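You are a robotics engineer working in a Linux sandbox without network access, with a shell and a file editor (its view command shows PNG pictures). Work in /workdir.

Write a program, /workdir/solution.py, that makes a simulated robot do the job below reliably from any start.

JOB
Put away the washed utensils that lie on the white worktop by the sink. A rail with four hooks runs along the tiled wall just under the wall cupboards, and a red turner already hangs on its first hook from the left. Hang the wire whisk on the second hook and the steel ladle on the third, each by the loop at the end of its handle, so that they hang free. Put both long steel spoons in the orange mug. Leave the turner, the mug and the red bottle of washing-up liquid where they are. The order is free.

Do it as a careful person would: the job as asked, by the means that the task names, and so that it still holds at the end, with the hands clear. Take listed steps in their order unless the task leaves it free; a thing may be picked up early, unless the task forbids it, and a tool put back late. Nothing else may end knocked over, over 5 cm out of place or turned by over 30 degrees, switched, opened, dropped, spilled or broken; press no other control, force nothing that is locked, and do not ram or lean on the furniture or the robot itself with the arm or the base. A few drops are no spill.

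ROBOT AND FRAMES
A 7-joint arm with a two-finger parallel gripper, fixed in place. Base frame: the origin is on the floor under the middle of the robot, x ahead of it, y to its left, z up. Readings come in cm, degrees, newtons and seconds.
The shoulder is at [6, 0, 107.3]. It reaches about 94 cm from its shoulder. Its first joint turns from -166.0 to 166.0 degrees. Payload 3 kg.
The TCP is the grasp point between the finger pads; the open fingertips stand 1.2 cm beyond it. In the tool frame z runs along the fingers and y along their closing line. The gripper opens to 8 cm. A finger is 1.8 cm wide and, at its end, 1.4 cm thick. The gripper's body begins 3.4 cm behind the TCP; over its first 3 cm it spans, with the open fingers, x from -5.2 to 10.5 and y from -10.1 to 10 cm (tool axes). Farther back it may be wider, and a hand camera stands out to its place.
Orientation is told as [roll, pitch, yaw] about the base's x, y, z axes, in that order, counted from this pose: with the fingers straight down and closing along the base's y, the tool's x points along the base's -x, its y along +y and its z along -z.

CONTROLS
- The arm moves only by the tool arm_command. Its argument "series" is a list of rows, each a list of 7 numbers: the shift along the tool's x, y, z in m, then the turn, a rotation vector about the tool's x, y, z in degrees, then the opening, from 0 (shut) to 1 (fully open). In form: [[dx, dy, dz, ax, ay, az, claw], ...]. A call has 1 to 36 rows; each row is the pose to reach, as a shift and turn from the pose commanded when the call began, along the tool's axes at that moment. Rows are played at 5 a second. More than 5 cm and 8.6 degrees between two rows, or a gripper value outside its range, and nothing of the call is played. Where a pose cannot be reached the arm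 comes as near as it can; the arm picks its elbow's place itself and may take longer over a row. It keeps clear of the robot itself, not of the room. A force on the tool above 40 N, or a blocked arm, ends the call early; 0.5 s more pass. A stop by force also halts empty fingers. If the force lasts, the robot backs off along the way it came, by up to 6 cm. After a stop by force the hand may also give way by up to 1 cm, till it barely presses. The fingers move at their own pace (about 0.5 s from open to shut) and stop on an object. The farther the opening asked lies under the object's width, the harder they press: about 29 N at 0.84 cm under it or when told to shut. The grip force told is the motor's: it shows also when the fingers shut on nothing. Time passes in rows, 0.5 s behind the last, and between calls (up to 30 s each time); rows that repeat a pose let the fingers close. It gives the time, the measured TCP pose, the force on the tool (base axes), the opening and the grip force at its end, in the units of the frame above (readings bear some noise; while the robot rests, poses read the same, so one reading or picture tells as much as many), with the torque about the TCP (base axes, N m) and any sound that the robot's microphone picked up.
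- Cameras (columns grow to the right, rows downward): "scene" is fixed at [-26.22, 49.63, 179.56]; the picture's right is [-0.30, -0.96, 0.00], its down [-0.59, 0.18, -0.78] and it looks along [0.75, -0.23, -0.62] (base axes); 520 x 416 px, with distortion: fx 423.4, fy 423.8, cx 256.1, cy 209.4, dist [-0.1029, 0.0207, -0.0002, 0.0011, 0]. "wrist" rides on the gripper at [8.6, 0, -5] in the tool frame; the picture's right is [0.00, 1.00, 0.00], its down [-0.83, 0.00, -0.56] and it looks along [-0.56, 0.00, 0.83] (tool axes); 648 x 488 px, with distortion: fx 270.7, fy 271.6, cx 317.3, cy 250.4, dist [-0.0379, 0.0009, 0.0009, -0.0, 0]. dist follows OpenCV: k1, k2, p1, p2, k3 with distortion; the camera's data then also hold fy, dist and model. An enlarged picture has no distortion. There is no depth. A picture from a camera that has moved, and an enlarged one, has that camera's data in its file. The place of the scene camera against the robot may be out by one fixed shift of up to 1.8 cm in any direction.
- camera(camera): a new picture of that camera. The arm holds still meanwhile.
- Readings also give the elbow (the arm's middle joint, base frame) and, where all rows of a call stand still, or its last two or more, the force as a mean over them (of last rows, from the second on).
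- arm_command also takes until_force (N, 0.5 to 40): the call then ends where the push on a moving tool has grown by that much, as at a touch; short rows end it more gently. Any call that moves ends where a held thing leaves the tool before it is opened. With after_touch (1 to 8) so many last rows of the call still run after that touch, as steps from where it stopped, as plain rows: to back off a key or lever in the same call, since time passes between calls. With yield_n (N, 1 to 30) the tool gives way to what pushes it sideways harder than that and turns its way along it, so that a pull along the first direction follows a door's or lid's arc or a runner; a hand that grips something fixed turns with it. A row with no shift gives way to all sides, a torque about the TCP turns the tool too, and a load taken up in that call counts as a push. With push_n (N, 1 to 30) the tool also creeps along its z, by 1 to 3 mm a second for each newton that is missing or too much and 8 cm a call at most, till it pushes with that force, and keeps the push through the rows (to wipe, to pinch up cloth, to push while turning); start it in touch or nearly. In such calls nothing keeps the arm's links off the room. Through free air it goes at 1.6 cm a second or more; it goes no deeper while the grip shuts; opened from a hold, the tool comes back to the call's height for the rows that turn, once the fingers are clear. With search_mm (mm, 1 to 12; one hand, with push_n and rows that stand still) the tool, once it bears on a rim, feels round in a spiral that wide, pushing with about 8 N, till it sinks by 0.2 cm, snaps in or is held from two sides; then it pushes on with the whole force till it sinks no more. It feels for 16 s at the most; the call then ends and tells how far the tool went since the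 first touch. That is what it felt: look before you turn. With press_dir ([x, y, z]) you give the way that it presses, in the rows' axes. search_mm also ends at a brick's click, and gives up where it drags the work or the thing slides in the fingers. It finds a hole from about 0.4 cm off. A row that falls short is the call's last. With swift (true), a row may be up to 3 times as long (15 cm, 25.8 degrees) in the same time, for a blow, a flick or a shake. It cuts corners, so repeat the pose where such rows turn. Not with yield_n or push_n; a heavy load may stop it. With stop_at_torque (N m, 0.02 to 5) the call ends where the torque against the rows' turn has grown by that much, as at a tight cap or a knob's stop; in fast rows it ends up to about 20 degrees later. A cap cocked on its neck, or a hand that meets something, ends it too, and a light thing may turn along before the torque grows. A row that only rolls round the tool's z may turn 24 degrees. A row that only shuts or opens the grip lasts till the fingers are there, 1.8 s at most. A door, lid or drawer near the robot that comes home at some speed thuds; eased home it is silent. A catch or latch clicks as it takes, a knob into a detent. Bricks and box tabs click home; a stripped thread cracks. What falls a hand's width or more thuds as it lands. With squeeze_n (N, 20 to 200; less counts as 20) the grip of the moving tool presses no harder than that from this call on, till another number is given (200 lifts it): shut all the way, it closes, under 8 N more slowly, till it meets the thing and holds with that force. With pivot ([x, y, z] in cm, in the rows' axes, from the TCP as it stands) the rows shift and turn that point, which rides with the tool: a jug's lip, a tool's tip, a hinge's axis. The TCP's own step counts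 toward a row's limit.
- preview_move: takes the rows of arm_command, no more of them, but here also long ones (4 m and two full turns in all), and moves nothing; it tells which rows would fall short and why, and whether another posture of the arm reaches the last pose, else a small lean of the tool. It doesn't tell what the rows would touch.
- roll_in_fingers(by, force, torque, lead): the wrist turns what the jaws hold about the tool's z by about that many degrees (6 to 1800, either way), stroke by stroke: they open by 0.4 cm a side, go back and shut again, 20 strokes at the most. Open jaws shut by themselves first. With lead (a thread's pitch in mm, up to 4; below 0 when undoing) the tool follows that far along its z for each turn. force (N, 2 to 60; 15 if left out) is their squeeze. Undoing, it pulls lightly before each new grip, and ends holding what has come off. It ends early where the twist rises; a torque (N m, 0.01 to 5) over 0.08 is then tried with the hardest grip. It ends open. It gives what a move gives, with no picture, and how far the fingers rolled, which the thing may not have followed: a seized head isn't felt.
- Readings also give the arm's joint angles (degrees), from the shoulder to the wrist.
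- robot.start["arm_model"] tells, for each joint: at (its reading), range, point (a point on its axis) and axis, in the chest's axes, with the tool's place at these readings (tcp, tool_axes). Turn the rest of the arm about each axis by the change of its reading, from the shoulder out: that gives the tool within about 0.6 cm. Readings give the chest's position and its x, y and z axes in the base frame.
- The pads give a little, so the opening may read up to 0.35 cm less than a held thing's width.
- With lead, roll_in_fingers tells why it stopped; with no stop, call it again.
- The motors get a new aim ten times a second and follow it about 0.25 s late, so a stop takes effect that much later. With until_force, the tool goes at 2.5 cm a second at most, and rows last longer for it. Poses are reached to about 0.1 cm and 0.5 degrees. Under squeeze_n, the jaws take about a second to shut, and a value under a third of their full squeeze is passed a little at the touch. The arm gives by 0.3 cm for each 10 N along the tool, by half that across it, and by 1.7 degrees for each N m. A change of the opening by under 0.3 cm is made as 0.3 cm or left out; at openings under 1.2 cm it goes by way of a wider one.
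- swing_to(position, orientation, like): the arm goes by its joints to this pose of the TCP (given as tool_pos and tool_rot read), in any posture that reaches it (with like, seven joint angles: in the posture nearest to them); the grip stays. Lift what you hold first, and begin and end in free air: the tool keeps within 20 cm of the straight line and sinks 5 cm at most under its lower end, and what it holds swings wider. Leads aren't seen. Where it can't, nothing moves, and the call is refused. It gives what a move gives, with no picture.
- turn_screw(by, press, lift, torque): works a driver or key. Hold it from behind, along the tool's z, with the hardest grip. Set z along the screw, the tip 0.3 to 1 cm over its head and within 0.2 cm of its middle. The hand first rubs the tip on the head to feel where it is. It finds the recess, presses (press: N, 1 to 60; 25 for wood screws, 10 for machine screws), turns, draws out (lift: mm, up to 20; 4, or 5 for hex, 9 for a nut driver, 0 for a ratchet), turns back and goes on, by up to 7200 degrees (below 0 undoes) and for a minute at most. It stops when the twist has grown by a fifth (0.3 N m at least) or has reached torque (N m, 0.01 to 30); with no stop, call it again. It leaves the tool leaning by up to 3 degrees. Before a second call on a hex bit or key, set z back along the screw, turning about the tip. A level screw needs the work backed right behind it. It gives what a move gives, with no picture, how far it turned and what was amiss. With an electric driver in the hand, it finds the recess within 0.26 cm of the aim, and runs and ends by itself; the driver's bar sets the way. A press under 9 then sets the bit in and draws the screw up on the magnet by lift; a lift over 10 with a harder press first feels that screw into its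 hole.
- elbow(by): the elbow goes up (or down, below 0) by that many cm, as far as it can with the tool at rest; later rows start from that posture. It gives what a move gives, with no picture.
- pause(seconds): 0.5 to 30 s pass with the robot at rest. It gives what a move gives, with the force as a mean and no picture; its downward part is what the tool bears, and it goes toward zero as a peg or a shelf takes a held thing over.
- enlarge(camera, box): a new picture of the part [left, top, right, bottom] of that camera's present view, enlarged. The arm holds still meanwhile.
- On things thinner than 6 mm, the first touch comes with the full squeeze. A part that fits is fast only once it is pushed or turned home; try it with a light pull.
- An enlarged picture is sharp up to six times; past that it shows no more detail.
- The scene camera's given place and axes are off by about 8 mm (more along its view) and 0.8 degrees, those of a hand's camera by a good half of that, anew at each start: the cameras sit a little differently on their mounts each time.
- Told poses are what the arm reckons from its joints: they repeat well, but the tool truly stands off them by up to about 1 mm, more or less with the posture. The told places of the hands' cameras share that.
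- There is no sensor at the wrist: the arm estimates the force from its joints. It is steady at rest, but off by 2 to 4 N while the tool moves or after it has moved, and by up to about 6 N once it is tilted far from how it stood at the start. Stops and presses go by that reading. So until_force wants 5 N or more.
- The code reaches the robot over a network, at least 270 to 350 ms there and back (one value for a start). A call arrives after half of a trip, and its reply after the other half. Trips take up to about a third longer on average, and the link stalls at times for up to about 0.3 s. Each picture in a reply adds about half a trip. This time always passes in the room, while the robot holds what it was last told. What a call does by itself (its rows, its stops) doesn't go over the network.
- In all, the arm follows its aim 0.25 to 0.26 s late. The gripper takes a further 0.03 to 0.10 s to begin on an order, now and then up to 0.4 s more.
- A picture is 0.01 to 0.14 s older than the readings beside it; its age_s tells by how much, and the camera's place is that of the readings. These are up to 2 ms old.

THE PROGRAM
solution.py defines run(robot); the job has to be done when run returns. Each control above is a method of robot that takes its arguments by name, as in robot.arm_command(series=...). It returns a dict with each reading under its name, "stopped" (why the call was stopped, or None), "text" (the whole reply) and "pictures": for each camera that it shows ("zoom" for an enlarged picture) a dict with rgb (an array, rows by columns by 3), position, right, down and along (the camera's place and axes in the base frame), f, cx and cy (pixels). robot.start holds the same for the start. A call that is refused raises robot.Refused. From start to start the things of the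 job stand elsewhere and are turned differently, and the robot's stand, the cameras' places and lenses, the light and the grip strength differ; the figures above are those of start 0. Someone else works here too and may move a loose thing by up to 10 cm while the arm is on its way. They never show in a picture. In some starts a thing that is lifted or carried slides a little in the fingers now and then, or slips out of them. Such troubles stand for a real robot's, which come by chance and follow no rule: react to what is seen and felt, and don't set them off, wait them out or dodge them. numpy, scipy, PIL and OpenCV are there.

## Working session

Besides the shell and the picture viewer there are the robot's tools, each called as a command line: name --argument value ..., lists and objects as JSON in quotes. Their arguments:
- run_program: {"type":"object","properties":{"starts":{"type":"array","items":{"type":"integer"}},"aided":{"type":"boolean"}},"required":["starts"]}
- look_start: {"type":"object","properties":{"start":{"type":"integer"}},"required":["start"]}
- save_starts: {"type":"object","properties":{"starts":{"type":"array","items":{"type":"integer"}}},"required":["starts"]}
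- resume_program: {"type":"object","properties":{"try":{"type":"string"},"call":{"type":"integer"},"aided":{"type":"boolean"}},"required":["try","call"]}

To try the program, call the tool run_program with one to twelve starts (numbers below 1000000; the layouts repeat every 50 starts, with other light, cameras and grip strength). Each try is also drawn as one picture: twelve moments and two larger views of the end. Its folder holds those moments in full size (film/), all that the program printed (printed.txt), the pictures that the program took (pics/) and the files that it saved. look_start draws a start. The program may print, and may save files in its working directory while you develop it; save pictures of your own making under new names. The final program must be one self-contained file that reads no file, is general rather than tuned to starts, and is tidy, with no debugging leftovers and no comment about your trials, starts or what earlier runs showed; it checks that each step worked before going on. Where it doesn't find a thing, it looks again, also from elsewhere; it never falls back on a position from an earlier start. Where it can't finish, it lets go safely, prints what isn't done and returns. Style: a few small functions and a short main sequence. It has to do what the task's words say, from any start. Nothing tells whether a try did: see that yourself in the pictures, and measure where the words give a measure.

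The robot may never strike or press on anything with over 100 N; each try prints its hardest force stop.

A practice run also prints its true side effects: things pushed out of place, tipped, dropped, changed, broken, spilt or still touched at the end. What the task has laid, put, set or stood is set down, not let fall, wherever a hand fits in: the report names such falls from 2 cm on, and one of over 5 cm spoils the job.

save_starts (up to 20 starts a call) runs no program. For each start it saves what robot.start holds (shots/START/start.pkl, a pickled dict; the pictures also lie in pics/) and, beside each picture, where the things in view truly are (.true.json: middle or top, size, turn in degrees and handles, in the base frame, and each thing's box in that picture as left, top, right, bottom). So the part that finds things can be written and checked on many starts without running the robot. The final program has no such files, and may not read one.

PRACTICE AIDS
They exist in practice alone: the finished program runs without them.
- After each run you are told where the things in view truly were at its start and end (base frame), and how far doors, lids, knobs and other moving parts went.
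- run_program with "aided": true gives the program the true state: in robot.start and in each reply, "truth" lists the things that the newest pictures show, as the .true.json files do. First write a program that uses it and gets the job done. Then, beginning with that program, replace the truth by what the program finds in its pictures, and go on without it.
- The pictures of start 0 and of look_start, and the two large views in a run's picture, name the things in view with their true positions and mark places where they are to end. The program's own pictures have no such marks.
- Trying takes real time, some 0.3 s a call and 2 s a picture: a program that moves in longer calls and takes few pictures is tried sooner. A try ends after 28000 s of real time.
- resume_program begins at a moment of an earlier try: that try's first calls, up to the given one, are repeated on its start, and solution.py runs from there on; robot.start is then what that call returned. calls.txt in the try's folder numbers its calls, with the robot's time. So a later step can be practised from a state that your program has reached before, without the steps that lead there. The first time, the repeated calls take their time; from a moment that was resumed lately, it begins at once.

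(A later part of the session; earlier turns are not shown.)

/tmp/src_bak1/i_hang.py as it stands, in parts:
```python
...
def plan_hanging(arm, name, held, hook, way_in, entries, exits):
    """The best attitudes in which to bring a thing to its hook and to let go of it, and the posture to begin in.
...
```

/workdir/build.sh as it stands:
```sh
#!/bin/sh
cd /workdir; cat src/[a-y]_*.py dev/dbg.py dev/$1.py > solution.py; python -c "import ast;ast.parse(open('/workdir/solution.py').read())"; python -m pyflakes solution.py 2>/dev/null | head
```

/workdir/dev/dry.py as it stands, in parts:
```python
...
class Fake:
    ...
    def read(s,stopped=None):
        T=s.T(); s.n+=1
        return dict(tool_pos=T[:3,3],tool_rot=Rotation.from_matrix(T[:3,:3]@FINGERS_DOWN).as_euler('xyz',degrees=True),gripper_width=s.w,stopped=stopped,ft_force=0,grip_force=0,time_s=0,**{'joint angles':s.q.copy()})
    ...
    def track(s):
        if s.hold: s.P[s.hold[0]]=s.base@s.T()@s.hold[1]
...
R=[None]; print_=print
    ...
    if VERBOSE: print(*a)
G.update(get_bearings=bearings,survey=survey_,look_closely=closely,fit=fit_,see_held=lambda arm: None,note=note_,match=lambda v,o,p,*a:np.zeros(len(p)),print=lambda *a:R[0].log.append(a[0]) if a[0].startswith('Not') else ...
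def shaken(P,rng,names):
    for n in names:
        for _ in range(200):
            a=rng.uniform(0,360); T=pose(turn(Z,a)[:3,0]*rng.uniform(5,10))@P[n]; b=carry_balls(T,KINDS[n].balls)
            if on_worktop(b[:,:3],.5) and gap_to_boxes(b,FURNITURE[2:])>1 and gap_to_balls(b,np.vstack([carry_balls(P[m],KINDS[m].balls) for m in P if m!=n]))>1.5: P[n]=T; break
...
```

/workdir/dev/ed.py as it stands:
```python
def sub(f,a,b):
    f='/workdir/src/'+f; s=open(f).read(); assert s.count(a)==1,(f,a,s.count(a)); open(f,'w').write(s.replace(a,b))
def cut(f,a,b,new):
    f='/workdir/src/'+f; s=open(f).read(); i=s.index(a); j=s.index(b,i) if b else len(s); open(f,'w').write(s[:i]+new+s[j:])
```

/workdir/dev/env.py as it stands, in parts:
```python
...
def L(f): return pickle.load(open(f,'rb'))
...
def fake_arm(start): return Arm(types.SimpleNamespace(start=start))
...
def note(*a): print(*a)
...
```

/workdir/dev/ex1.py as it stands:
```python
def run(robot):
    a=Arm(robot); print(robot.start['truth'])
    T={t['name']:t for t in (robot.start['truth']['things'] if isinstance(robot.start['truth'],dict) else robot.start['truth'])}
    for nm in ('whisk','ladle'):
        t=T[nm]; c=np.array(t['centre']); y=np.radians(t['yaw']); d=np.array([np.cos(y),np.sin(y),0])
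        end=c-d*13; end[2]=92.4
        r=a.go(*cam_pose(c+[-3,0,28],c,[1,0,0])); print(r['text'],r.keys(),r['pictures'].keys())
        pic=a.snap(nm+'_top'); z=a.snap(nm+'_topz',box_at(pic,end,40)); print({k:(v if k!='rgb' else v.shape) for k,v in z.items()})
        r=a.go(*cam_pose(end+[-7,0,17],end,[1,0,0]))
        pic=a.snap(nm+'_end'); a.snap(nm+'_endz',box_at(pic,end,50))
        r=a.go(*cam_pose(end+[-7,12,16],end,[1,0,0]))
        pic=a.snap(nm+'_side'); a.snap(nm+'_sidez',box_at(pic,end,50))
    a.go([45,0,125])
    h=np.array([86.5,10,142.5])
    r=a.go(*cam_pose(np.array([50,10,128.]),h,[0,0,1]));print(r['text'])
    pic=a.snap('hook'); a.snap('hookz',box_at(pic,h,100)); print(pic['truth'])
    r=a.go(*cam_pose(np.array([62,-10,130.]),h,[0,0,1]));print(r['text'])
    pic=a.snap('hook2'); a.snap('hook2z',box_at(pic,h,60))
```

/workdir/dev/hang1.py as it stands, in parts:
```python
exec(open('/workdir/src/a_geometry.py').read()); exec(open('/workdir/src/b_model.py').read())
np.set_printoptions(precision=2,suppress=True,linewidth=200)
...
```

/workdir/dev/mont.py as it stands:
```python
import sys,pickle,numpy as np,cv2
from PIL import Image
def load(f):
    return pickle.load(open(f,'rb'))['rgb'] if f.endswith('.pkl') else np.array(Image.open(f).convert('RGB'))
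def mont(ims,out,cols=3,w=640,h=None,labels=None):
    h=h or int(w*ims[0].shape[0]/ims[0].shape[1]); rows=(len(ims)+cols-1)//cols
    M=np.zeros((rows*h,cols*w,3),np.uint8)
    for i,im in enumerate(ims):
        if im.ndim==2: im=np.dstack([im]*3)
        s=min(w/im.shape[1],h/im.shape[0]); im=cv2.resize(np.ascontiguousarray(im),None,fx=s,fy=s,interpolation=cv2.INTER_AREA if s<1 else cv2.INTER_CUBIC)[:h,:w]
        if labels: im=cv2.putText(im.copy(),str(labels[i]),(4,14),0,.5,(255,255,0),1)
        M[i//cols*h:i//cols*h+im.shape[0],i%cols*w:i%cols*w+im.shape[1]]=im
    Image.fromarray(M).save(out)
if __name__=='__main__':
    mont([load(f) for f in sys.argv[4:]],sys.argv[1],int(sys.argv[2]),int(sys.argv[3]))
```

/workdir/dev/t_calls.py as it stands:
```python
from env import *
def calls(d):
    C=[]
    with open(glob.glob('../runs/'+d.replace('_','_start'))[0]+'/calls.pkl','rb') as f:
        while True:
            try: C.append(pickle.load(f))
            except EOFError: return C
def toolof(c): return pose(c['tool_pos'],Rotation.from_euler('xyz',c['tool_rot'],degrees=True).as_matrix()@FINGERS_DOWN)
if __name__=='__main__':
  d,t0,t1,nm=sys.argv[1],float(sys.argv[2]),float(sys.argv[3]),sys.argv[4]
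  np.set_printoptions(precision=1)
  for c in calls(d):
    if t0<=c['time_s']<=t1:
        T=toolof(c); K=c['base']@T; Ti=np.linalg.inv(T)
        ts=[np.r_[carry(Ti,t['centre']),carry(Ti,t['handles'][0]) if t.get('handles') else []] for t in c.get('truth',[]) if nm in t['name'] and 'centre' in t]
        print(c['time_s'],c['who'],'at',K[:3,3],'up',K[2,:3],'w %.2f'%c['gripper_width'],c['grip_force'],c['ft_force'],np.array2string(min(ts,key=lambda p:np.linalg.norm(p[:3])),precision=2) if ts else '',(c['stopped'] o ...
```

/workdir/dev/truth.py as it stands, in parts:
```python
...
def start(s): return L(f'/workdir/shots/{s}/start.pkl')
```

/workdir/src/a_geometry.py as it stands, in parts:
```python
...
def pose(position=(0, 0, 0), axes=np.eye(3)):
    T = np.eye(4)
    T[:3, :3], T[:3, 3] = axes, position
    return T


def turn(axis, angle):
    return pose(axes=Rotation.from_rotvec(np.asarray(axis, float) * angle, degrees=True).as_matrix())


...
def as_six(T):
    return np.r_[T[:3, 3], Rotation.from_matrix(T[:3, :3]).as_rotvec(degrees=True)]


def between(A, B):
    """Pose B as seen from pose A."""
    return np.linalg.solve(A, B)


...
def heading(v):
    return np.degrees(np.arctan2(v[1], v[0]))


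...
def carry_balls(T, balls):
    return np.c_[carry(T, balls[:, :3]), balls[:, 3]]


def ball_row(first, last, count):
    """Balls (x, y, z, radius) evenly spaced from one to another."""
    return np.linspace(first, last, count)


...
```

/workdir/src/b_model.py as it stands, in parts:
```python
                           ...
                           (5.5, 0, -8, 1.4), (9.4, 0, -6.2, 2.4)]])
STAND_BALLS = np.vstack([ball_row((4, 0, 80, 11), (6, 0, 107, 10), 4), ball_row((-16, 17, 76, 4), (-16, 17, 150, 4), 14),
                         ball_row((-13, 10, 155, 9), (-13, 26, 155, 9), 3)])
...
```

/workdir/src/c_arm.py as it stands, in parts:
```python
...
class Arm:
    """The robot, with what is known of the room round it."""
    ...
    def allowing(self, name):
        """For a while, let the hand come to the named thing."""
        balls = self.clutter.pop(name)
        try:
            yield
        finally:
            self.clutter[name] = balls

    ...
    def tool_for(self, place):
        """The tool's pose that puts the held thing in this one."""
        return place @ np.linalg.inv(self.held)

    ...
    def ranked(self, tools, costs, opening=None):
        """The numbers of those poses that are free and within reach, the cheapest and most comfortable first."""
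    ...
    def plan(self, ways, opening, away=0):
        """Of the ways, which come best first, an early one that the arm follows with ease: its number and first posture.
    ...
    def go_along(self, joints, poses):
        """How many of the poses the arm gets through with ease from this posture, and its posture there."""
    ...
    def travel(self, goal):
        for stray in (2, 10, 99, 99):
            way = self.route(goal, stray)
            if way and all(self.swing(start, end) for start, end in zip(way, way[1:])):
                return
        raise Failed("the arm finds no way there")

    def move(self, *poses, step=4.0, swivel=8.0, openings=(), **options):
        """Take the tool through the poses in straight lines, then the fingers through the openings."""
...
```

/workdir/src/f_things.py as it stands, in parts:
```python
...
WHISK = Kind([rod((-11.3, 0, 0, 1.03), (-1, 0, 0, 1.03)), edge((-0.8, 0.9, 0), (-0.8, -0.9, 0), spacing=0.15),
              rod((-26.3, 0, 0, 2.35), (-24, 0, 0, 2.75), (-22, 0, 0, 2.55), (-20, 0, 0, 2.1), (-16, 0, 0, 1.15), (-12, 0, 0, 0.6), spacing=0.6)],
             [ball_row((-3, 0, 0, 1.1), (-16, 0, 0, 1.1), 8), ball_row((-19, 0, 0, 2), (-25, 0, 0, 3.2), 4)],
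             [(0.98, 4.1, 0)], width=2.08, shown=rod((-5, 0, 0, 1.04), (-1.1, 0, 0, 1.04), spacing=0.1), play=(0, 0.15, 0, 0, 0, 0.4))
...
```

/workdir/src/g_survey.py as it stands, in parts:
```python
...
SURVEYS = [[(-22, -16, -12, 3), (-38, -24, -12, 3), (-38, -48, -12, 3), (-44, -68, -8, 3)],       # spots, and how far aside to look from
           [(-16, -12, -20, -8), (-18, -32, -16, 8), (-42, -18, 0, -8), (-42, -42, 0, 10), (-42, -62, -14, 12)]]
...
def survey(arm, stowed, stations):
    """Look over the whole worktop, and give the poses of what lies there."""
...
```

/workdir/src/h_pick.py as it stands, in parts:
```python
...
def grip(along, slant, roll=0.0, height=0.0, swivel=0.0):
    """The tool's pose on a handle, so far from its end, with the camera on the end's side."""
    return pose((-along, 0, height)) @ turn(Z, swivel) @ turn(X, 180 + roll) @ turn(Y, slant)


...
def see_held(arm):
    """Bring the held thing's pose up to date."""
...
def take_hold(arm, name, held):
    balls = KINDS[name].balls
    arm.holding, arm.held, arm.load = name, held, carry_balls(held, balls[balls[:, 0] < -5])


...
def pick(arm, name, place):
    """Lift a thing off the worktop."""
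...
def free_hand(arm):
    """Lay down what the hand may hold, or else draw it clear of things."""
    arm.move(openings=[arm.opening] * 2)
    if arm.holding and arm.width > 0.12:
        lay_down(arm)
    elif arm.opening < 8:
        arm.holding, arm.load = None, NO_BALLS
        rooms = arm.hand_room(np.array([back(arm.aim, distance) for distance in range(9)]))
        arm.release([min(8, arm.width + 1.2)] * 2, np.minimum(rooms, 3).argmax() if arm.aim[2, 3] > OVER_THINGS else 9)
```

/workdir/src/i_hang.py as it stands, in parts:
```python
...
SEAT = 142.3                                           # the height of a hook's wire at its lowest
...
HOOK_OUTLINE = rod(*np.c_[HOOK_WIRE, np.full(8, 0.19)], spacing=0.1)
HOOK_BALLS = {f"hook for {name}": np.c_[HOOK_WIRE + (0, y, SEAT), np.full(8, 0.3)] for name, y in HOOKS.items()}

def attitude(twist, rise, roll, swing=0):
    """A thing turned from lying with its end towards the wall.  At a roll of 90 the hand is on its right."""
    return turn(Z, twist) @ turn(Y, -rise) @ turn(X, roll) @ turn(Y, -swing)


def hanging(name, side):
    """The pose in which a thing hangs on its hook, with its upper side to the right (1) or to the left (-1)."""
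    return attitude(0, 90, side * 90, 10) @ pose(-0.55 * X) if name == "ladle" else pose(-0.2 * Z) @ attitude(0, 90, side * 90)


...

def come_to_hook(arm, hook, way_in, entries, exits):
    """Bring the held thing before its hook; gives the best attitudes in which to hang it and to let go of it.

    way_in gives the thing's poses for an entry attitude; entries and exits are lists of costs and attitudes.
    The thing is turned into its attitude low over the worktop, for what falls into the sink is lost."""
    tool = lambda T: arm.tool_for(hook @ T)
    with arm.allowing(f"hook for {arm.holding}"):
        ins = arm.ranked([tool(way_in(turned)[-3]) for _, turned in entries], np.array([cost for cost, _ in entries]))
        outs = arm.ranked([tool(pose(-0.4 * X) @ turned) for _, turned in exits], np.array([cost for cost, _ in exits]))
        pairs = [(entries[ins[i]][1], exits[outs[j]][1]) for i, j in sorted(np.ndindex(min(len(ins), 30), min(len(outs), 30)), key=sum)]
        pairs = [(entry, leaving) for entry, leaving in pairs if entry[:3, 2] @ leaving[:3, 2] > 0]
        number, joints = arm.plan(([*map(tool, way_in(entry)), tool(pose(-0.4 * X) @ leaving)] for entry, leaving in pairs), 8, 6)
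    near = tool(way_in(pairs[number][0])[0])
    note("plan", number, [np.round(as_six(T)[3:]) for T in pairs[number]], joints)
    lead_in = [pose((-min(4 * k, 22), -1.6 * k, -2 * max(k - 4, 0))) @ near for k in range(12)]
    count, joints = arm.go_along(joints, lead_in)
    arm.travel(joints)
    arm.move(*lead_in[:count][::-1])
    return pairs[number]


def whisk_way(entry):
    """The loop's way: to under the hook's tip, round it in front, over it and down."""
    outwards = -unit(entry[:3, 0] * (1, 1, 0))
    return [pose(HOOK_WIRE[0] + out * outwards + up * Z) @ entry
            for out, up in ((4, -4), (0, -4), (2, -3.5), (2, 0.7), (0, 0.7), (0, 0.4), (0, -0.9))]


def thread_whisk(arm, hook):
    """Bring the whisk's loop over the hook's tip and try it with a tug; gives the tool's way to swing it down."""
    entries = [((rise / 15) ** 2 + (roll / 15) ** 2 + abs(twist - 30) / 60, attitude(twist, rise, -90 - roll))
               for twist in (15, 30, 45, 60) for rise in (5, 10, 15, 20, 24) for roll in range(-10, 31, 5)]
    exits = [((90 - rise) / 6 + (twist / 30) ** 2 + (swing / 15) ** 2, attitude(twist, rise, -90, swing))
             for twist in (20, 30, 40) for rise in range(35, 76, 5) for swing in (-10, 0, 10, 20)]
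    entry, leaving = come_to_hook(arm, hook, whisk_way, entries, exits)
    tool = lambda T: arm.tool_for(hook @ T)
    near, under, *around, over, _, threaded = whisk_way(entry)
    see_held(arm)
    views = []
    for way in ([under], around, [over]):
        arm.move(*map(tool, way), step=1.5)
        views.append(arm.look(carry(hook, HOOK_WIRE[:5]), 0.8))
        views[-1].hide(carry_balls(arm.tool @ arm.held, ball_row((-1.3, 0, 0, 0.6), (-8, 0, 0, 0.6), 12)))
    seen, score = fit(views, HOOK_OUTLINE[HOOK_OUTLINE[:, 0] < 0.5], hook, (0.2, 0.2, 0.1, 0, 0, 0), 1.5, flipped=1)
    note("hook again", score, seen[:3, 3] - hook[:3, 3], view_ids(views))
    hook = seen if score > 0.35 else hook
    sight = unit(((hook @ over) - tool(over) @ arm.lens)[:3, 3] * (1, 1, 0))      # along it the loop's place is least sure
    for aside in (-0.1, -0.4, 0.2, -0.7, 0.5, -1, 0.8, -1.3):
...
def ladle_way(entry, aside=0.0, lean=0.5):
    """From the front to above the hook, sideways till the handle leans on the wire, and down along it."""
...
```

```bash
cd /workdir/dev; cat > e1.py <<'E'
from ed import *
cut('i_hang.py','def come_to_hook','def whisk_way','''def plan_hanging(arm, hook, way_in, entries, exits):
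    """The best attitudes in which to hang the held thing and to let go of it, and the posture to come from.

    way_in gives the thing's poses for an entry attitude; entries and exits are lists of costs and attitudes."""
    tool = lambda T: arm.tool_for(hook @ T)
    with arm.allowing(f"hook for {arm.holding}"):
        ins = arm.ranked([tool(way_in(turned)[-3]) for _, turned in entries], np.array([cost for cost, _ in entries]))
        outs = arm.ranked([tool(pose(-0.4 * X) @ turned) for _, turned in exits], np.array([cost for cost, _ in exits]))
        pairs = [(entries[ins[i]][1], exits[outs[j]][1]) for i, j in sorted(np.ndindex(min(len(ins), 30), min(len(outs), 30)), key=sum)]
        pairs = [(entry, leaving) for entry, leaving in pairs if entry[:3, 2] @ leaving[:3, 2] > 0]
        ways = ([LEAD_IN[0] @ way_in(entry)[0], *way_in(entry), pose(-0.4 * X) @ leaving] for entry, leaving in pairs)
        number, joints = arm.plan(([*map(tool, way)] for way in ways), 8, 6)
    note("plan", number, [np.round(as_six(T)[3:]) for T in pairs[number]], joints)
    return *pairs[number], joints


def come_to_hook(arm, hook, way_in, entries, exits):
    """Bring the held thing before its hook; gives its attitudes for hanging.

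    It is turned low over the worktop, for what falls into the sink is lost, and again if it tips in the fingers meanwhile."""
    for _ in range(3):
        held = arm.held
        entry, leaving, joints = plan_hanging(arm, hook, way_in, entries, exits)
        near = arm.tool_for(hook @ way_in(entry)[0])
        count, joints = arm.go_along(joints, LEAD_IN @ near)
        note("lead", count)
        arm.travel(joints)
        see_held(arm)
        if np.linalg.norm(as_six(between(held, arm.held))[3:]) < 7:
            break
    arm.move(*(LEAD_IN @ near)[:count][::-1], near)
    return entry, leaving


''')
sub('i_hang.py','''HOOK_BALLS = {''','''LEAD_IN = np.array([pose((-21, -8 - 1.6 * k, -2 - 2 * k)) for k in range(7)])        # the way up to a hook, backwards
HOOK_BALLS = {''')
sub('i_hang.py','''    see_held(arm)
    views = []
    for way in ([under]''','''    views = []
    for way in ([under]''')
sub('h_pick.py','elif arm.opening < 8:','elif arm.opening < 7.5:')
sub('b_model.py','ball_row((-16, 17, 76, 4), (-16, 17, 150, 4), 14)','ball_row((-16, 17, 76, 5.5), (-16, 17, 150, 5.5), 14)')
s=open('dry.py').read()
s=s.replace("see_held=lambda arm: None","see_held=see_held_").replace("def shaken(","""PIV=[float(x) for x in os.environ.get('PIV','0,0').split(',')]
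def see_held_(arm):
    r=R[0]; w=sys._getframe(1).f_code.co_name
    if arm.holding=='ladle' and (w=='pick' or w=='come_to_hook' and not r.piv):
        r.piv=w!='pick'; T=turn(Y,PIV[r.piv])@r.hold[1]; r.hold=('ladle',T); take_hold(arm,'ladle',T); r.track()
def shaken(""")
open('dry.py','w').write(s)
E
./py e1.py; cat > t_x.py <<'E'
from t_near import *
C=calls('040_84')
for t in (369,383): c=min(C,key=lambda c:abs(c['time_s']-t)); print(c['held'])
print(turn(Y,28)@min(C,key=lambda c:abs(c['time_s']-369))['held'])
E
./py t_x.py
```

```text
[[ 1.   -0.   -0.05 17.51]
 [ 0.   -1.    0.    0.  ]
 [-0.05 -0.   -1.    0.41]
 [ 0.    0.    0.    1.  ]]
[[ 0.85 -0.   -0.52 15.63]
 [-0.   -1.    0.   -0.06]
 [-0.52 -0.   -0.85 -7.4 ]
 [ 0.    0.    0.    1.  ]]
[[ 0.86 -0.   -0.52 15.65]
 [ 0.   -1.    0.    0.  ]
 [-0.52 -0.   -0.86 -7.85]
 [ 0.    0.    0.    1.  ]]
```

```bash
cd /workdir/dev; (PIV=14,14 timeout 570 ./py dry.py 0 16 1 3 > /tmp/d1.txt 2>&1 &) ; PIV=28,0 timeout 570 ./py dry.py 20 36 > /tmp/d2.txt 2>&1; sleep 5; cat /tmp/d1.txt /tmp/d2.txt | cut -c1-200
```

```text
Traceback (most recent call last):
  File "/workdir/dev/dry.py", line 106, in <module>
    G.update(get_bearings=bearings,survey=survey_,look_closely=closely,fit=fit_,see_held=see_held_,note=note_,match=lambda v,o,p,*a:np.zeros(len(p)),print=lambda *a:R[0].log.append(a[0]) if a[0].start
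                                                                                         ^^^^^^^^^
NameError: name 'see_held_' is not defined. Did you mean: 'see_held'?
Traceback (most recent call last):
  File "/workdir/dev/dry.py", line 106, in <module>
    G.update(get_bearings=bearings,survey=survey_,look_closely=closely,fit=fit_,see_held=see_held_,note=note_,match=lambda v,o,p,*a:np.zeros(len(p)),print=lambda *a:R[0].log.append(a[0]) if a[0].start
                                                                                         ^^^^^^^^^
NameError: name 'see_held_' is not defined. Did you mean: 'see_held'?
```

```bash
cd /workdir/dev; sed -i 's/see_held=see_held_,/see_held=lambda arm: see_held_(arm),/; s/r=R\[0\]; w=sys._getframe(1).f_code.co_name$/r=R[0]; w=sys._getframe(2).f_code.co_name/' dry.py; grep -n "_getframe(2).f_code.co_name" dry.py | cut -c1-80; (PIV=14,14 timeout 570 ./py dry.py 0 16 1 3 > /tmp/d1.txt 2>&1 &) ; PIV=28,0 timeout 570 ./py dry.py 20 36 > /tmp/d2.txt 2>&1; sleep 5; cat /tmp/d1.txt /tmp/d2.txt | cut -c1-200
```

```text
109:    r=R[0]; w=sys._getframe(2).f_code.co_name
0  29s 279 calls OK {} ['lead 7', 'lead 7', 'lead 7', 'slide first spoon']
1  64s 513 calls ['whisk', 'first spoon', 'second spoon'] {} ['lead 7', 'lead 7', "FAILED the arm can't get there", 'lay down ladle', 'lead 7', "FAILED the arm can't get there", 'lay down ladle', 'lea
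2  20s 250 calls OK {} ['lead 7', 'lead 5', 'lead 6', 'slide first spoon']
3  16s 250 calls OK {} ['lead 7', 'lead 5', 'lead 6', 'slide second spoon']
4  76s 551 calls ['whisk', 'first spoon', 'second spoon'] {} ['lead 7', 'lead 7', "FAILED the arm can't get there", 'lay down ladle', 'lead 7', "FAILED the arm can't get there", 'lay down ladle', 'lea
5  15s 246 calls OK {} ['lead 7', 'lead 4', 'lead 6', 'slide second spoon']
6  59s 285 calls OK {} ['FAILED the arm finds no way there', 'lead 7', 'lead 4', 'lead 5']
7  113s 482 calls ['whisk'] {'free_hand': np.float64(-0.0), 'swing_to': np.float64(-0.0)} ["FAILED the arm can't get there", 'lay down whisk', 'lead 7', 'lead 5', "FAILED the arm can't get there", 'la
20  17s 233 calls OK {} ['lead 7', 'lead 7', 'slide second spoon']
21  29s 250 calls OK {} ['lead 7', 'lead 7', 'slide second spoon']
22  24s 258 calls OK {'close_on': np.float64(-0.0), 'pick': np.float64(-0.0)} ['lead 7', 'lead 6']
23  19s 226 calls OK {} ['lead 7', 'lead 6', 'slide second spoon']
24  22s 483 calls ['whisk', 'first spoon', 'second spoon'] {} ['lead 7', "FAILED the arm can't get there", 'lay down ladle', "FAILED the arm can't get there", 'lay down ladle', "FAILED the arm can't g
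25  17s 236 calls OK {} ['lead 7', 'lead 6']
26  26s 258 calls OK {'free_hand': np.float64(-4.0), 'swing_to': np.float64(-4.0)} ['lead 5', 'lead 7']
27  15s 257 calls OK {} ['lead 7', 'lead 7', 'slide first spoon', 'slide second spoon']
28  25s 466 calls ['whisk', 'first spoon', 'second spoon'] {} ['lead 7', "FAILED the arm can't get there", 'lay down ladle', "FAILED the arm can't get there", 'lay down ladle', "FAILED the arm can't g
29  21s 252 calls OK {'swing_to': np.float64(-0.7), 'hang': np.float64(-0.7)} ['lead 7', 'lead 6']
30  20s 248 calls OK {} ['lead 7', 'lead 6', 'slide second spoon']
31  26s 249 calls OK {} ['lead 7', 'lead 5']
32  19s 234 calls OK {} ['lead 7', 'lead 6']
33  99s 429 calls ['whisk', 'first spoon', 'second spoon'] {} ['lead 7', "FAILED the arm can't get there", 'lay down ladle', "FAILED the arm can't get there", 'lay down ladle', "FAILED the arm can't g
34  27s 223 calls OK {} ['lead 7', 'lead 7']
35  21s 250 calls OK {} ['lead 7', 'lead 6', 'slide second spoon']
```

```bash
cd /workdir/dev; cat > t_piv.py <<'E'
from env import *
SC=L('scenes.pkl')
def mk(s,piv):
    arm=fake_arm(L(f'/workdir/shots/{s}/start.pkl')); arm.base=SC[s][0]; arm.opening=0; arm.clutter.update(HOOK_BALLS)
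    arm.clutter['whisk']=carry_balls(pose((0,0,SEAT))@hanging('whisk',-1),WHISK.balls)
    take_hold(arm,'ladle',turn(Y,piv)@np.linalg.inv(grip(17.5,-3,0,.87))); return arm
if __name__=='__main__':
  print([(s,*np.round(SC[s][0][:2,3]).astype(int).tolist(),round(heading(SC[s][0][:3,0]))) for s in range(40)])
  hook=pose((0,-10,SEAT))
  for s in (24,28,33):
    arm=mk(s,28); tool=lambda T:arm.tool_for(hook@T); arm.clutter.pop('hook for ladle')
    for side in (1,-1):
        opts=[(tw,r,sw) for tw in (6,0,-6,-12) for r in range(35,81,5) for sw in (-10,0,10,20,30,40)]
        ins=arm.ranked([tool(ladle_way(attitude(side*tw,r,side*90,sw))[-3]) for tw,r,sw in opts],np.zeros(len(opts)))
        ok=[]
        for k in ins:
            tw,r,sw=opts[k]
            try: arm.plan([[*map(tool,ladle_way(attitude(side*tw,r,side*90,sw)))]],8,0); ok.append(opts[k])
            except Failed: pass
        print(s,side,'entries',len(ins),len(ok),sorted(ok)[:40])
        opts=[(tw,r,sw) for tw in (0,-10,-20,-30) for r in range(35,81,5) for sw in (0,10,20,30)]
        ins=arm.ranked([tool(pose(-.4*X)@attitude(side*tw,r,side*90,sw)) for tw,r,sw in opts],np.zeros(len(opts)))
        ok=[]
        for k in ins:
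            tw,r,sw=opts[k]; T=tool(pose(-.4*X)@attitude(side*tw,r,side*90,sw))
            try: arm.plan([[T,T]],8,6); ok.append(opts[k])
            except Failed: pass
        print(s,side,'exits',len(ins),len(ok),sorted(ok)[:40])
E
timeout 550 ./py t_piv.py
```

```text
[(0, -86, -11, -44), (1, -86, -30, -45), (2, -86, -5, 0), (3, -92, -15, 0), (4, -91, -15, -45), (5, -82, -26, -45), (6, -82, -15, -45), (7, -91, -15, -45), (8, -86, -14, 0), (9, -81, -25, -45), (10, -82, -44, -45), (11, -91, -10, -45), (12, -91, -15, -45), (13, -86, -10, -45), (14, -82, -35, -45), (15, -91, -15, -45), (16, -87, -21, -45), (17, -86, -10, -45), (18, -91, 5, -90), (19, -82, -5, -45), (20, -87, -9, 0), (21, -86, -10, -45), (22, -81, -25, -45), (23, -81, -15, -45), (24, -92, 5, -90), (25, -86, -15, 0), (26, -86, 0, -90), (27, -87, 0, -45), (28, -96, 0, 0), (29, -82, -6, -45), (30, -82, -5, -45), (31, -81, -25, -45), (32, -82, -15, -45), (33, -87, -9, -45), (34, -86, -15, -45), (35, -82, -10, -45), (36, -82, -35, -45), (37, -81, -5, -45), (38, -81, -25, -45), (39, -82, -15, -45)]
24 1 entries 0 0 []
24 1 exits 0 0 []
24 -1 entries 0 0 []
24 -1 exits 0 0 []
28 1 entries 0 0 []
28 1 exits 2 0 []
28 -1 entries 0 0 []
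28 -1 exits 12 12 [(-30, 35, 10), (-30, 35, 20), (-30, 35, 30), (-30, 40, 20), (-30, 40, 30), (-30, 45, 20), (-30, 45, 30), (-30, 50, 20), (-20, 35, 20), (-20, 35, 30), (-20, 40, 30), (-20, 45, 30)]
33 1 entries 72 0 []
33 1 exits 93 19 [(-30, 60, 20), (-30, 65, 10), (-30, 65, 20), (-30, 70, 10), (-30, 75, 0), (-30, 75, 10), (-30, 80, 0), (-20, 55, 30), (-20, 60, 20), (-20, 65, 10), (-20, 65, 20), (-20, 70, 10), (-20, 70, 20), (-20, 75, 10), (-10, 55, 30), (-10, 60, 30), (-10, 65, 20), (-10, 70, 20), (0, 65, 30)]
33 -1 entries 53 48 [(-12, 35, 20), (-12, 35, 30), (-12, 35, 40), (-12, 40, 20), (-12, 40, 30), (-12, 40, 40), (-12, 45, 20), (-12, 45, 30), (-12, 45, 40), (-12, 50, 20), (-12, 50, 30), (-12, 50, 40), (-12, 55, 20), (-12, 55, 30), (-12, 55, 40), (-12, 60, 40), (-6, 35, 20), (-6, 35, 30), (-6, 35, 40), (-6, 40, 20), (-6, 40, 30), (-6, 40, 40), (-6, 45, 20), (-6, 45, 30), (-6, 45, 40), (-6, 50, 30), (-6, 50, 40), (-6, 55, 30), (-6, 55, 40), (-6, 60, 40), (-6, 65, 40), (0, 35, 30), (0, 35, 40), (0, 40, 30), (0, 40, 40), (0, 45, 30), (0, 45, 40), (0, 50, 30), (0, 50, 40), (0, 55, 40)]
33 -1 exits 64 53 [(-30, 35, 0), (-30, 35, 10), (-30, 35, 20), (-30, 35, 30), (-30, 40, 0), (-30, 40, 10), (-30, 40, 20), (-30, 40, 30), (-30, 45, 0), (-30, 45, 10), (-30, 45, 20), (-30, 45, 30), (-30, 50, 0), (-30, 50, 10), (-30, 50, 20), (-30, 50, 30), (-30, 55, 0), (-30, 55, 10), (-30, 55, 20), (-30, 55, 30), (-30, 60, 0), (-30, 60, 10), (-30, 60, 20), (-30, 60, 30), (-30, 65, 20), (-30, 65, 30), (-20, 35, 10), (-20, 35, 20), (-20, 35, 30), (-20, 40, 10), (-20, 40, 20), (-20, 40, 30), (-20, 45, 10), (-20, 45, 20), (-20, 45, 30), (-20, 50, 10), (-20, 50, 20), (-20, 50, 30), (-20, 55, 10), (-20, 55, 20)]
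```

```bash
cd /workdir/dev; grep -n " 32[4-9]\.\| 33[0-9]\." ../runs/040_start84/calls.txt | head; cat > t_x.py <<'E'
from t_near import *
r=L('../runs/040_start84/view035.pkl'); print(repr(r['base'].tolist())); print(repr(r['mount'].tolist()))
open('bal.py','w').write('''
def run(robot):
    global grips
    arm=Arm(robot); arm.base=np.array(%r); arm.mount=np.array(%r); arm.clutter.update(HOOK_BALLS)
    arm.clutter['whisk']=carry_balls(pose((0,0,SEAT))@hanging('whisk',-1),WHISK.balls)
    hook=pose((0.19,-10.05,142.44)); old=grips
    for k, along in enumerate((19.3,18.5,20,17.5,19.3,20)):
        grips=lambda kind,place: [(abs(sw)/5,grip(along,-3,0,0.87+(along-17.5)*0.043,sw)) for sw in (-8,0,8)]
        try:
            free_hand(arm)
            places=survey(arm,{'whisk':0},SURVEYS[0][:3])
            if 'ladle' not in places: continue
            note('ALONG',along)
            pick(arm,'ladle',places.pop('ladle'))
            entries = [((90 - rise) / 10 + (twist / 10) ** 2 + ((swing - 10) / 20) ** 2, attitude(side * twist, rise, side * 90, swing))
               for side in (1, -1) for twist in (0, -6, -12) for rise in range(45, 81, 5) for swing in (0, 10, 20, 30)]
            exits = [((90 - rise) / 10 + (twist / 20) ** 2 + ((swing - 10) / 10) ** 2, attitude(side * twist, rise, side * 90, swing))
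               for side in (1, -1) for twist in (0, -10, -20, -30) for rise in range(40, 81, 5) for swing in (5, 10, 15, 20)]
            entry, leaving, joints = plan_hanging(arm, hook, ladle_way, entries, exits)
            count, joints = arm.go_along(joints, LEAD_IN @ arm.tool_for(hook @ ladle_way(entry)[0]))
            arm.travel(joints); see_held(arm)
        except (Failed, robot.Refused) as trouble:
            note("FAILED", trouble)
'''%(r['base'].tolist(),r['mount'].tolist()))
E
./py t_x.py >/dev/null; cd ..; ./build.sh bal
```

```text
185:185 324.4 s swing_to
186:186 325.9 s swing_to
187:187 326.2 s enlarge
188:188 331.6 s swing_to
189:189 333.2 s swing_to
190:190 334.9 s swing_to
191:191 336.2 s swing_to
192:192 337.5 s swing_to
193:193 338.9 s swing_to
```

```bash
cd /workdir; sed -n 160,172p runs/040_start84/calls.txt
```

```text
160 280.2 s arm_command
161 283.2 s arm_command
162 285.1 s arm_command
163 289.5 s arm_command
164 294.1 s arm_command
165 295.7 s arm_command
166 297.1 s swing_to
167 298.4 s swing_to
168 299.8 s swing_to
169 301.2 s swing_to
170 301.5 s enlarge
171 304.3 s swing_to
172 305.7 s swing_to
```

resume_program --try "040_start84" --call 165 --aided true

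```text
start 84: the program crashed; ended at 297 s after 1 calls; force stops 0; side effects: whisk is still touched; picture: runs/041_start84/film.png
truly, at the start (base frame, cm): long spoon middle [57.5, 23.6, 91.2], turned -56.0 degrees; mug middle [65.5, -9.7, 95.6], turned 177.0 degrees; whisk middle [33.9, 36.8, 93.7], turned -135.0 degrees; second utensil rail hook top [50.6, 71.8, 142.5], turned -45.0 degrees; ladle middle [46.5, 30.6, 95.4], turned -148.0 degrees; third utensil rail hook top [57.6, 64.7, 142.5], turned -45.0 degrees; long spoon middle [46.9, 3.4, 91.2], turned 35.0 degrees
truly, at the end (base frame, cm): long spoon middle [57.5, 23.6, 91.2], turned -56.0 degrees; mug middle [65.5, -9.7, 95.6], turned 177.0 degrees; whisk middle [49.0, 65.9, 129.4], turned -85.0 degrees; second utensil rail hook top [50.6, 71.8, 142.5], turned -45.0 degrees; ladle middle [52.6, 37.8, 95.4], turned -148.0 degrees; third utensil rail hook top [57.6, 64.7, 142.5], turned -45.0 degrees; long spoon middle [46.9, 3.4, 91.2], turned 35.0 degrees; turner middle [43.4, 78.7, 126.6], turned -135.0 degrees; tap spout middle [29.8, 79.8, 118.2], turned to 0.0 degrees (shut 0.0, open 60.0); tap lever middle [39.6, 81.1, 98.2], turned to -0.0 degrees (shut 0.0, open 40.0)
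truly, parts that move: tap spout turns from 0 (shut) to 60 (open) degrees: 0 at the start, 0 to 0 on the way, 0 at the end; purifier temperature dial turns from 0 (shut) to 120 (open) degrees: -0 at the start, -0 to -0 on the way, -0 at the end; waste dryer lid turns from 0 (shut) to 95 (open) degrees: -0 at the start, -0 to -0 on the way, -0 at the end; food waste dryer start key slides from 0 (shut) to 2 (open) mm: -0 at the start, -0 to -0 on the way, -0 at the end; food waste dryer stop key slides from 0 (shut) to 2 (open) mm: -0 at the start, -0 to -0 on the way, -0 at the end; purifier half cup key slides from 0 (shut) to 2 (open) mm: -0 at the start, -0 to -0 on the way, -0 at the end; purifier full cup key slides from 0 (shut) to 2 (open) mm: -0 at the start, -0 to -0 on the way, -0 at the end; hot water unlock key slides from 0 (shut) to 2 (open) mm: -0 at the start, -0 to -0 on the way, -0 at the end
Traceback (most recent call last):
  File "solution.py", line 1529, in run
    places=survey(arm,{'whisk':0},SURVEYS[0][:3])
  File "solution.py", line 857, in survey
    look_down(arm, station, 42, (*station[2:], 0))
    ~~~~~~~~~^^^^^^^^^^^^^^^^^^^^^^^^^^^^^^^^^^^^^
  File "solution.py", line 850, in look_down
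    arm.face(spot, [spot + aside + back * home + (height - back / 4) * Z for back in range(0, 40, 5)])
    ~~~~~~~~^^^^^^^^^^^^^^^^^^^^^^^^^^^^^^^^^^^^^^^^^^^^^^^^^^^^^^^^^^^^^^^^^^^^^^^^^^^^^^^^^^^^^^^^^^
  File "solution.py", line 450, in face
    joints = np.vstack([self.postures(upright @ turn(Z, roll) @ turn(X, -12) @ np.linalg.inv(self.lens), 8) for roll in rolls])
                                                                                             ^^^^^^^^^
  File "solution.py", line 442, in lens
    return between(pose(start["tool_pos"], axes), camera_pose(start["pictures"]["wrist"])) @ self.mount
                                                              ~~~~~~~~~~~~~~~~~^^^^^^^^^
KeyError: 'wrist'
```

```bash
cd /workdir; ls; wc -l src/*.py; cat build.sh; ls dev; cat dev/bal.py
```

```text
build.sh
dev
logs.sh
pics
runs
shots
solution.py
src
start0
sum.sh
v
   81 src/a_geometry.py
  100 src/b_model.py
  278 src/c_arm.py
  191 src/d_view.py
   33 src/e_kitchen.py
  133 src/f_things.py
   55 src/g_survey.py
  231 src/h_pick.py
  174 src/i_hang.py
  112 src/j_mug.py
   72 src/k_job.py
 1460 total
#!/bin/sh
cd /workdir; cat src/[a-y]_*.py dev/dbg.py dev/$1.py > solution.py; python -c "import ast;ast.parse(open('/workdir/solution.py').read())"; python -m pyflakes solution.py 2>/dev/null | head
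bal.py
base0.py
bases.pkl
d_view_old.txt
dbg.py
drop.py
drop2.py
dry.py
e1.py
ed.py
env.py
ex0.py
ex1.py
ex10.py
ex11.py
ex2.py
ex3.py
ex4.py
ex5.py
ex6.py
ex7.py
ex8.py
ex9.py
fits.py
full.py
hang1.py
hang2.py
hang3.py
held.pkl
heldset.py
ladleT.pkl
ladset.py
lastP.pkl
m0.py
mkbar.py
mkset.py
mont.py
mount10.npy
mount2.npy
mount7.npy
old_kitchen.txt
press.py
py
r1.py
rect.py
scenes.pkl
show.py
t_17.py
t_23.py
t_along.py
t_bar.py
t_bar2.py
t_bar3.py
t_bar4.py
t_base.py
t_box.py
t_cal.py
t_cal2.py
t_calls.py
t_carry.py
t_close.py
t_close2.py
t_dbg.py
t_end.py
t_find.py
t_find2.py
t_fit.py
t_fit2.py
t_gap.py
t_grasp.py
t_hang.py
t_hang2.py
t_hang3.py
t_he.py
t_he2.py
t_held0.py
t_held1.py
t_held2.py
t_held3.py
t_held4.py
t_hung.py
t_k2.py
t_k3.py
t_k4.py
t_kitchen.py
t_lad.py
t_lad2.py
t_lad3.py
t_lay.py
t_lay2.py
t_m1.py
t_m2.py
t_m3.py
t_m4.py
t_m5.py
t_m6.py
t_mug.py
t_near.py
t_pad.py
t_pad2.py
t_pad3.py
t_patch.py
t_piv.py
t_plan.py
t_prof.py
t_r125.py
t_ref.py
t_roll.py
t_sil.py
t_sil2.py
t_sink.py
t_slide.py
t_spoon.py
t_spot.py
t_spot2.py
t_strip.py
t_surv.py
t_surv2.py
t_sw.py
t_sw2.py
t_tilt.py
t_v.py
t_x.py
truth.py
whiskT.pkl

def run(robot):
    global grips
    arm=Arm(robot); arm.base=np.array([[0.7062360306138322, 0.7079764608112455, 0.0, -86.2093198348307], [-0.707976460811246, 0.7062360306138322, 0.0, -14.875632808230534], [0.0, 0.0, 0.9999999999999996, 0.0], [0.0, 0.0, 0.0, 1.0]]); arm.mount=np.array([[0.9999961792597231, 0.002764320161722313, -5.7511339641553e-20, -0.10233570444478199], [-0.0027643201617223124, 0.9999961792597226, -1.6467332628560322e-17, -0.3417673031221392], [2.7900230810297116e-19, -1.9173411361563065e-17, 1.0000000000000002, 0.09311837435846781], [0.0, 0.0, 0.0, 1.0]]); arm.clutter.update(HOOK_BALLS)
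    arm.clutter['whisk']=carry_balls(pose((0,0,SEAT))@hanging('whisk',-1),WHISK.balls)
    hook=pose((0.19,-10.05,142.44)); old=grips
    for k, along in enumerate((19.3,18.5,20,17.5,19.3,20)):
        grips=lambda kind,place: [(abs(sw)/5,grip(along,-3,0,0.87+(along-17.5)*0.043,sw)) for sw in (-8,0,8)]
        try:
            free_hand(arm)
            places=survey(arm,{'whisk':0},SURVEYS[0][:3])
            if 'ladle' not in places: continue
            note('ALONG',along)
            pick(arm,'ladle',places.pop('ladle'))
            entries = [((90 - rise) / 10 + (twist / 10) ** 2 + ((swing - 10) / 20) ** 2, attitude(side * twist, rise, side * 90, swing))
               for side in (1, -1) for twist in (0, -6, -12) for rise in range(45, 81, 5) for swing in (0, 10, 20, 30)]
            exits = [((90 - rise) / 10 + (twist / 20) ** 2 + ((swing - 10) / 10) ** 2, attitude(side * twist, rise, side * 90, swing))
               for side in (1, -1) for twist in (0, -10, -20, -30) for rise in range(40, 81, 5) for swing in (5, 10, 15, 20)]
            entry, leaving, joints = plan_hanging(arm, hook, ladle_way, entries, exits)
            count, joints = arm.go_along(joints, LEAD_IN @ arm.tool_for(hook @ ladle_way(entry)[0]))
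            arm.travel(joints); see_held(arm)
        except (Failed, robot.Refused) as trouble:
            note("FAILED", trouble)
```

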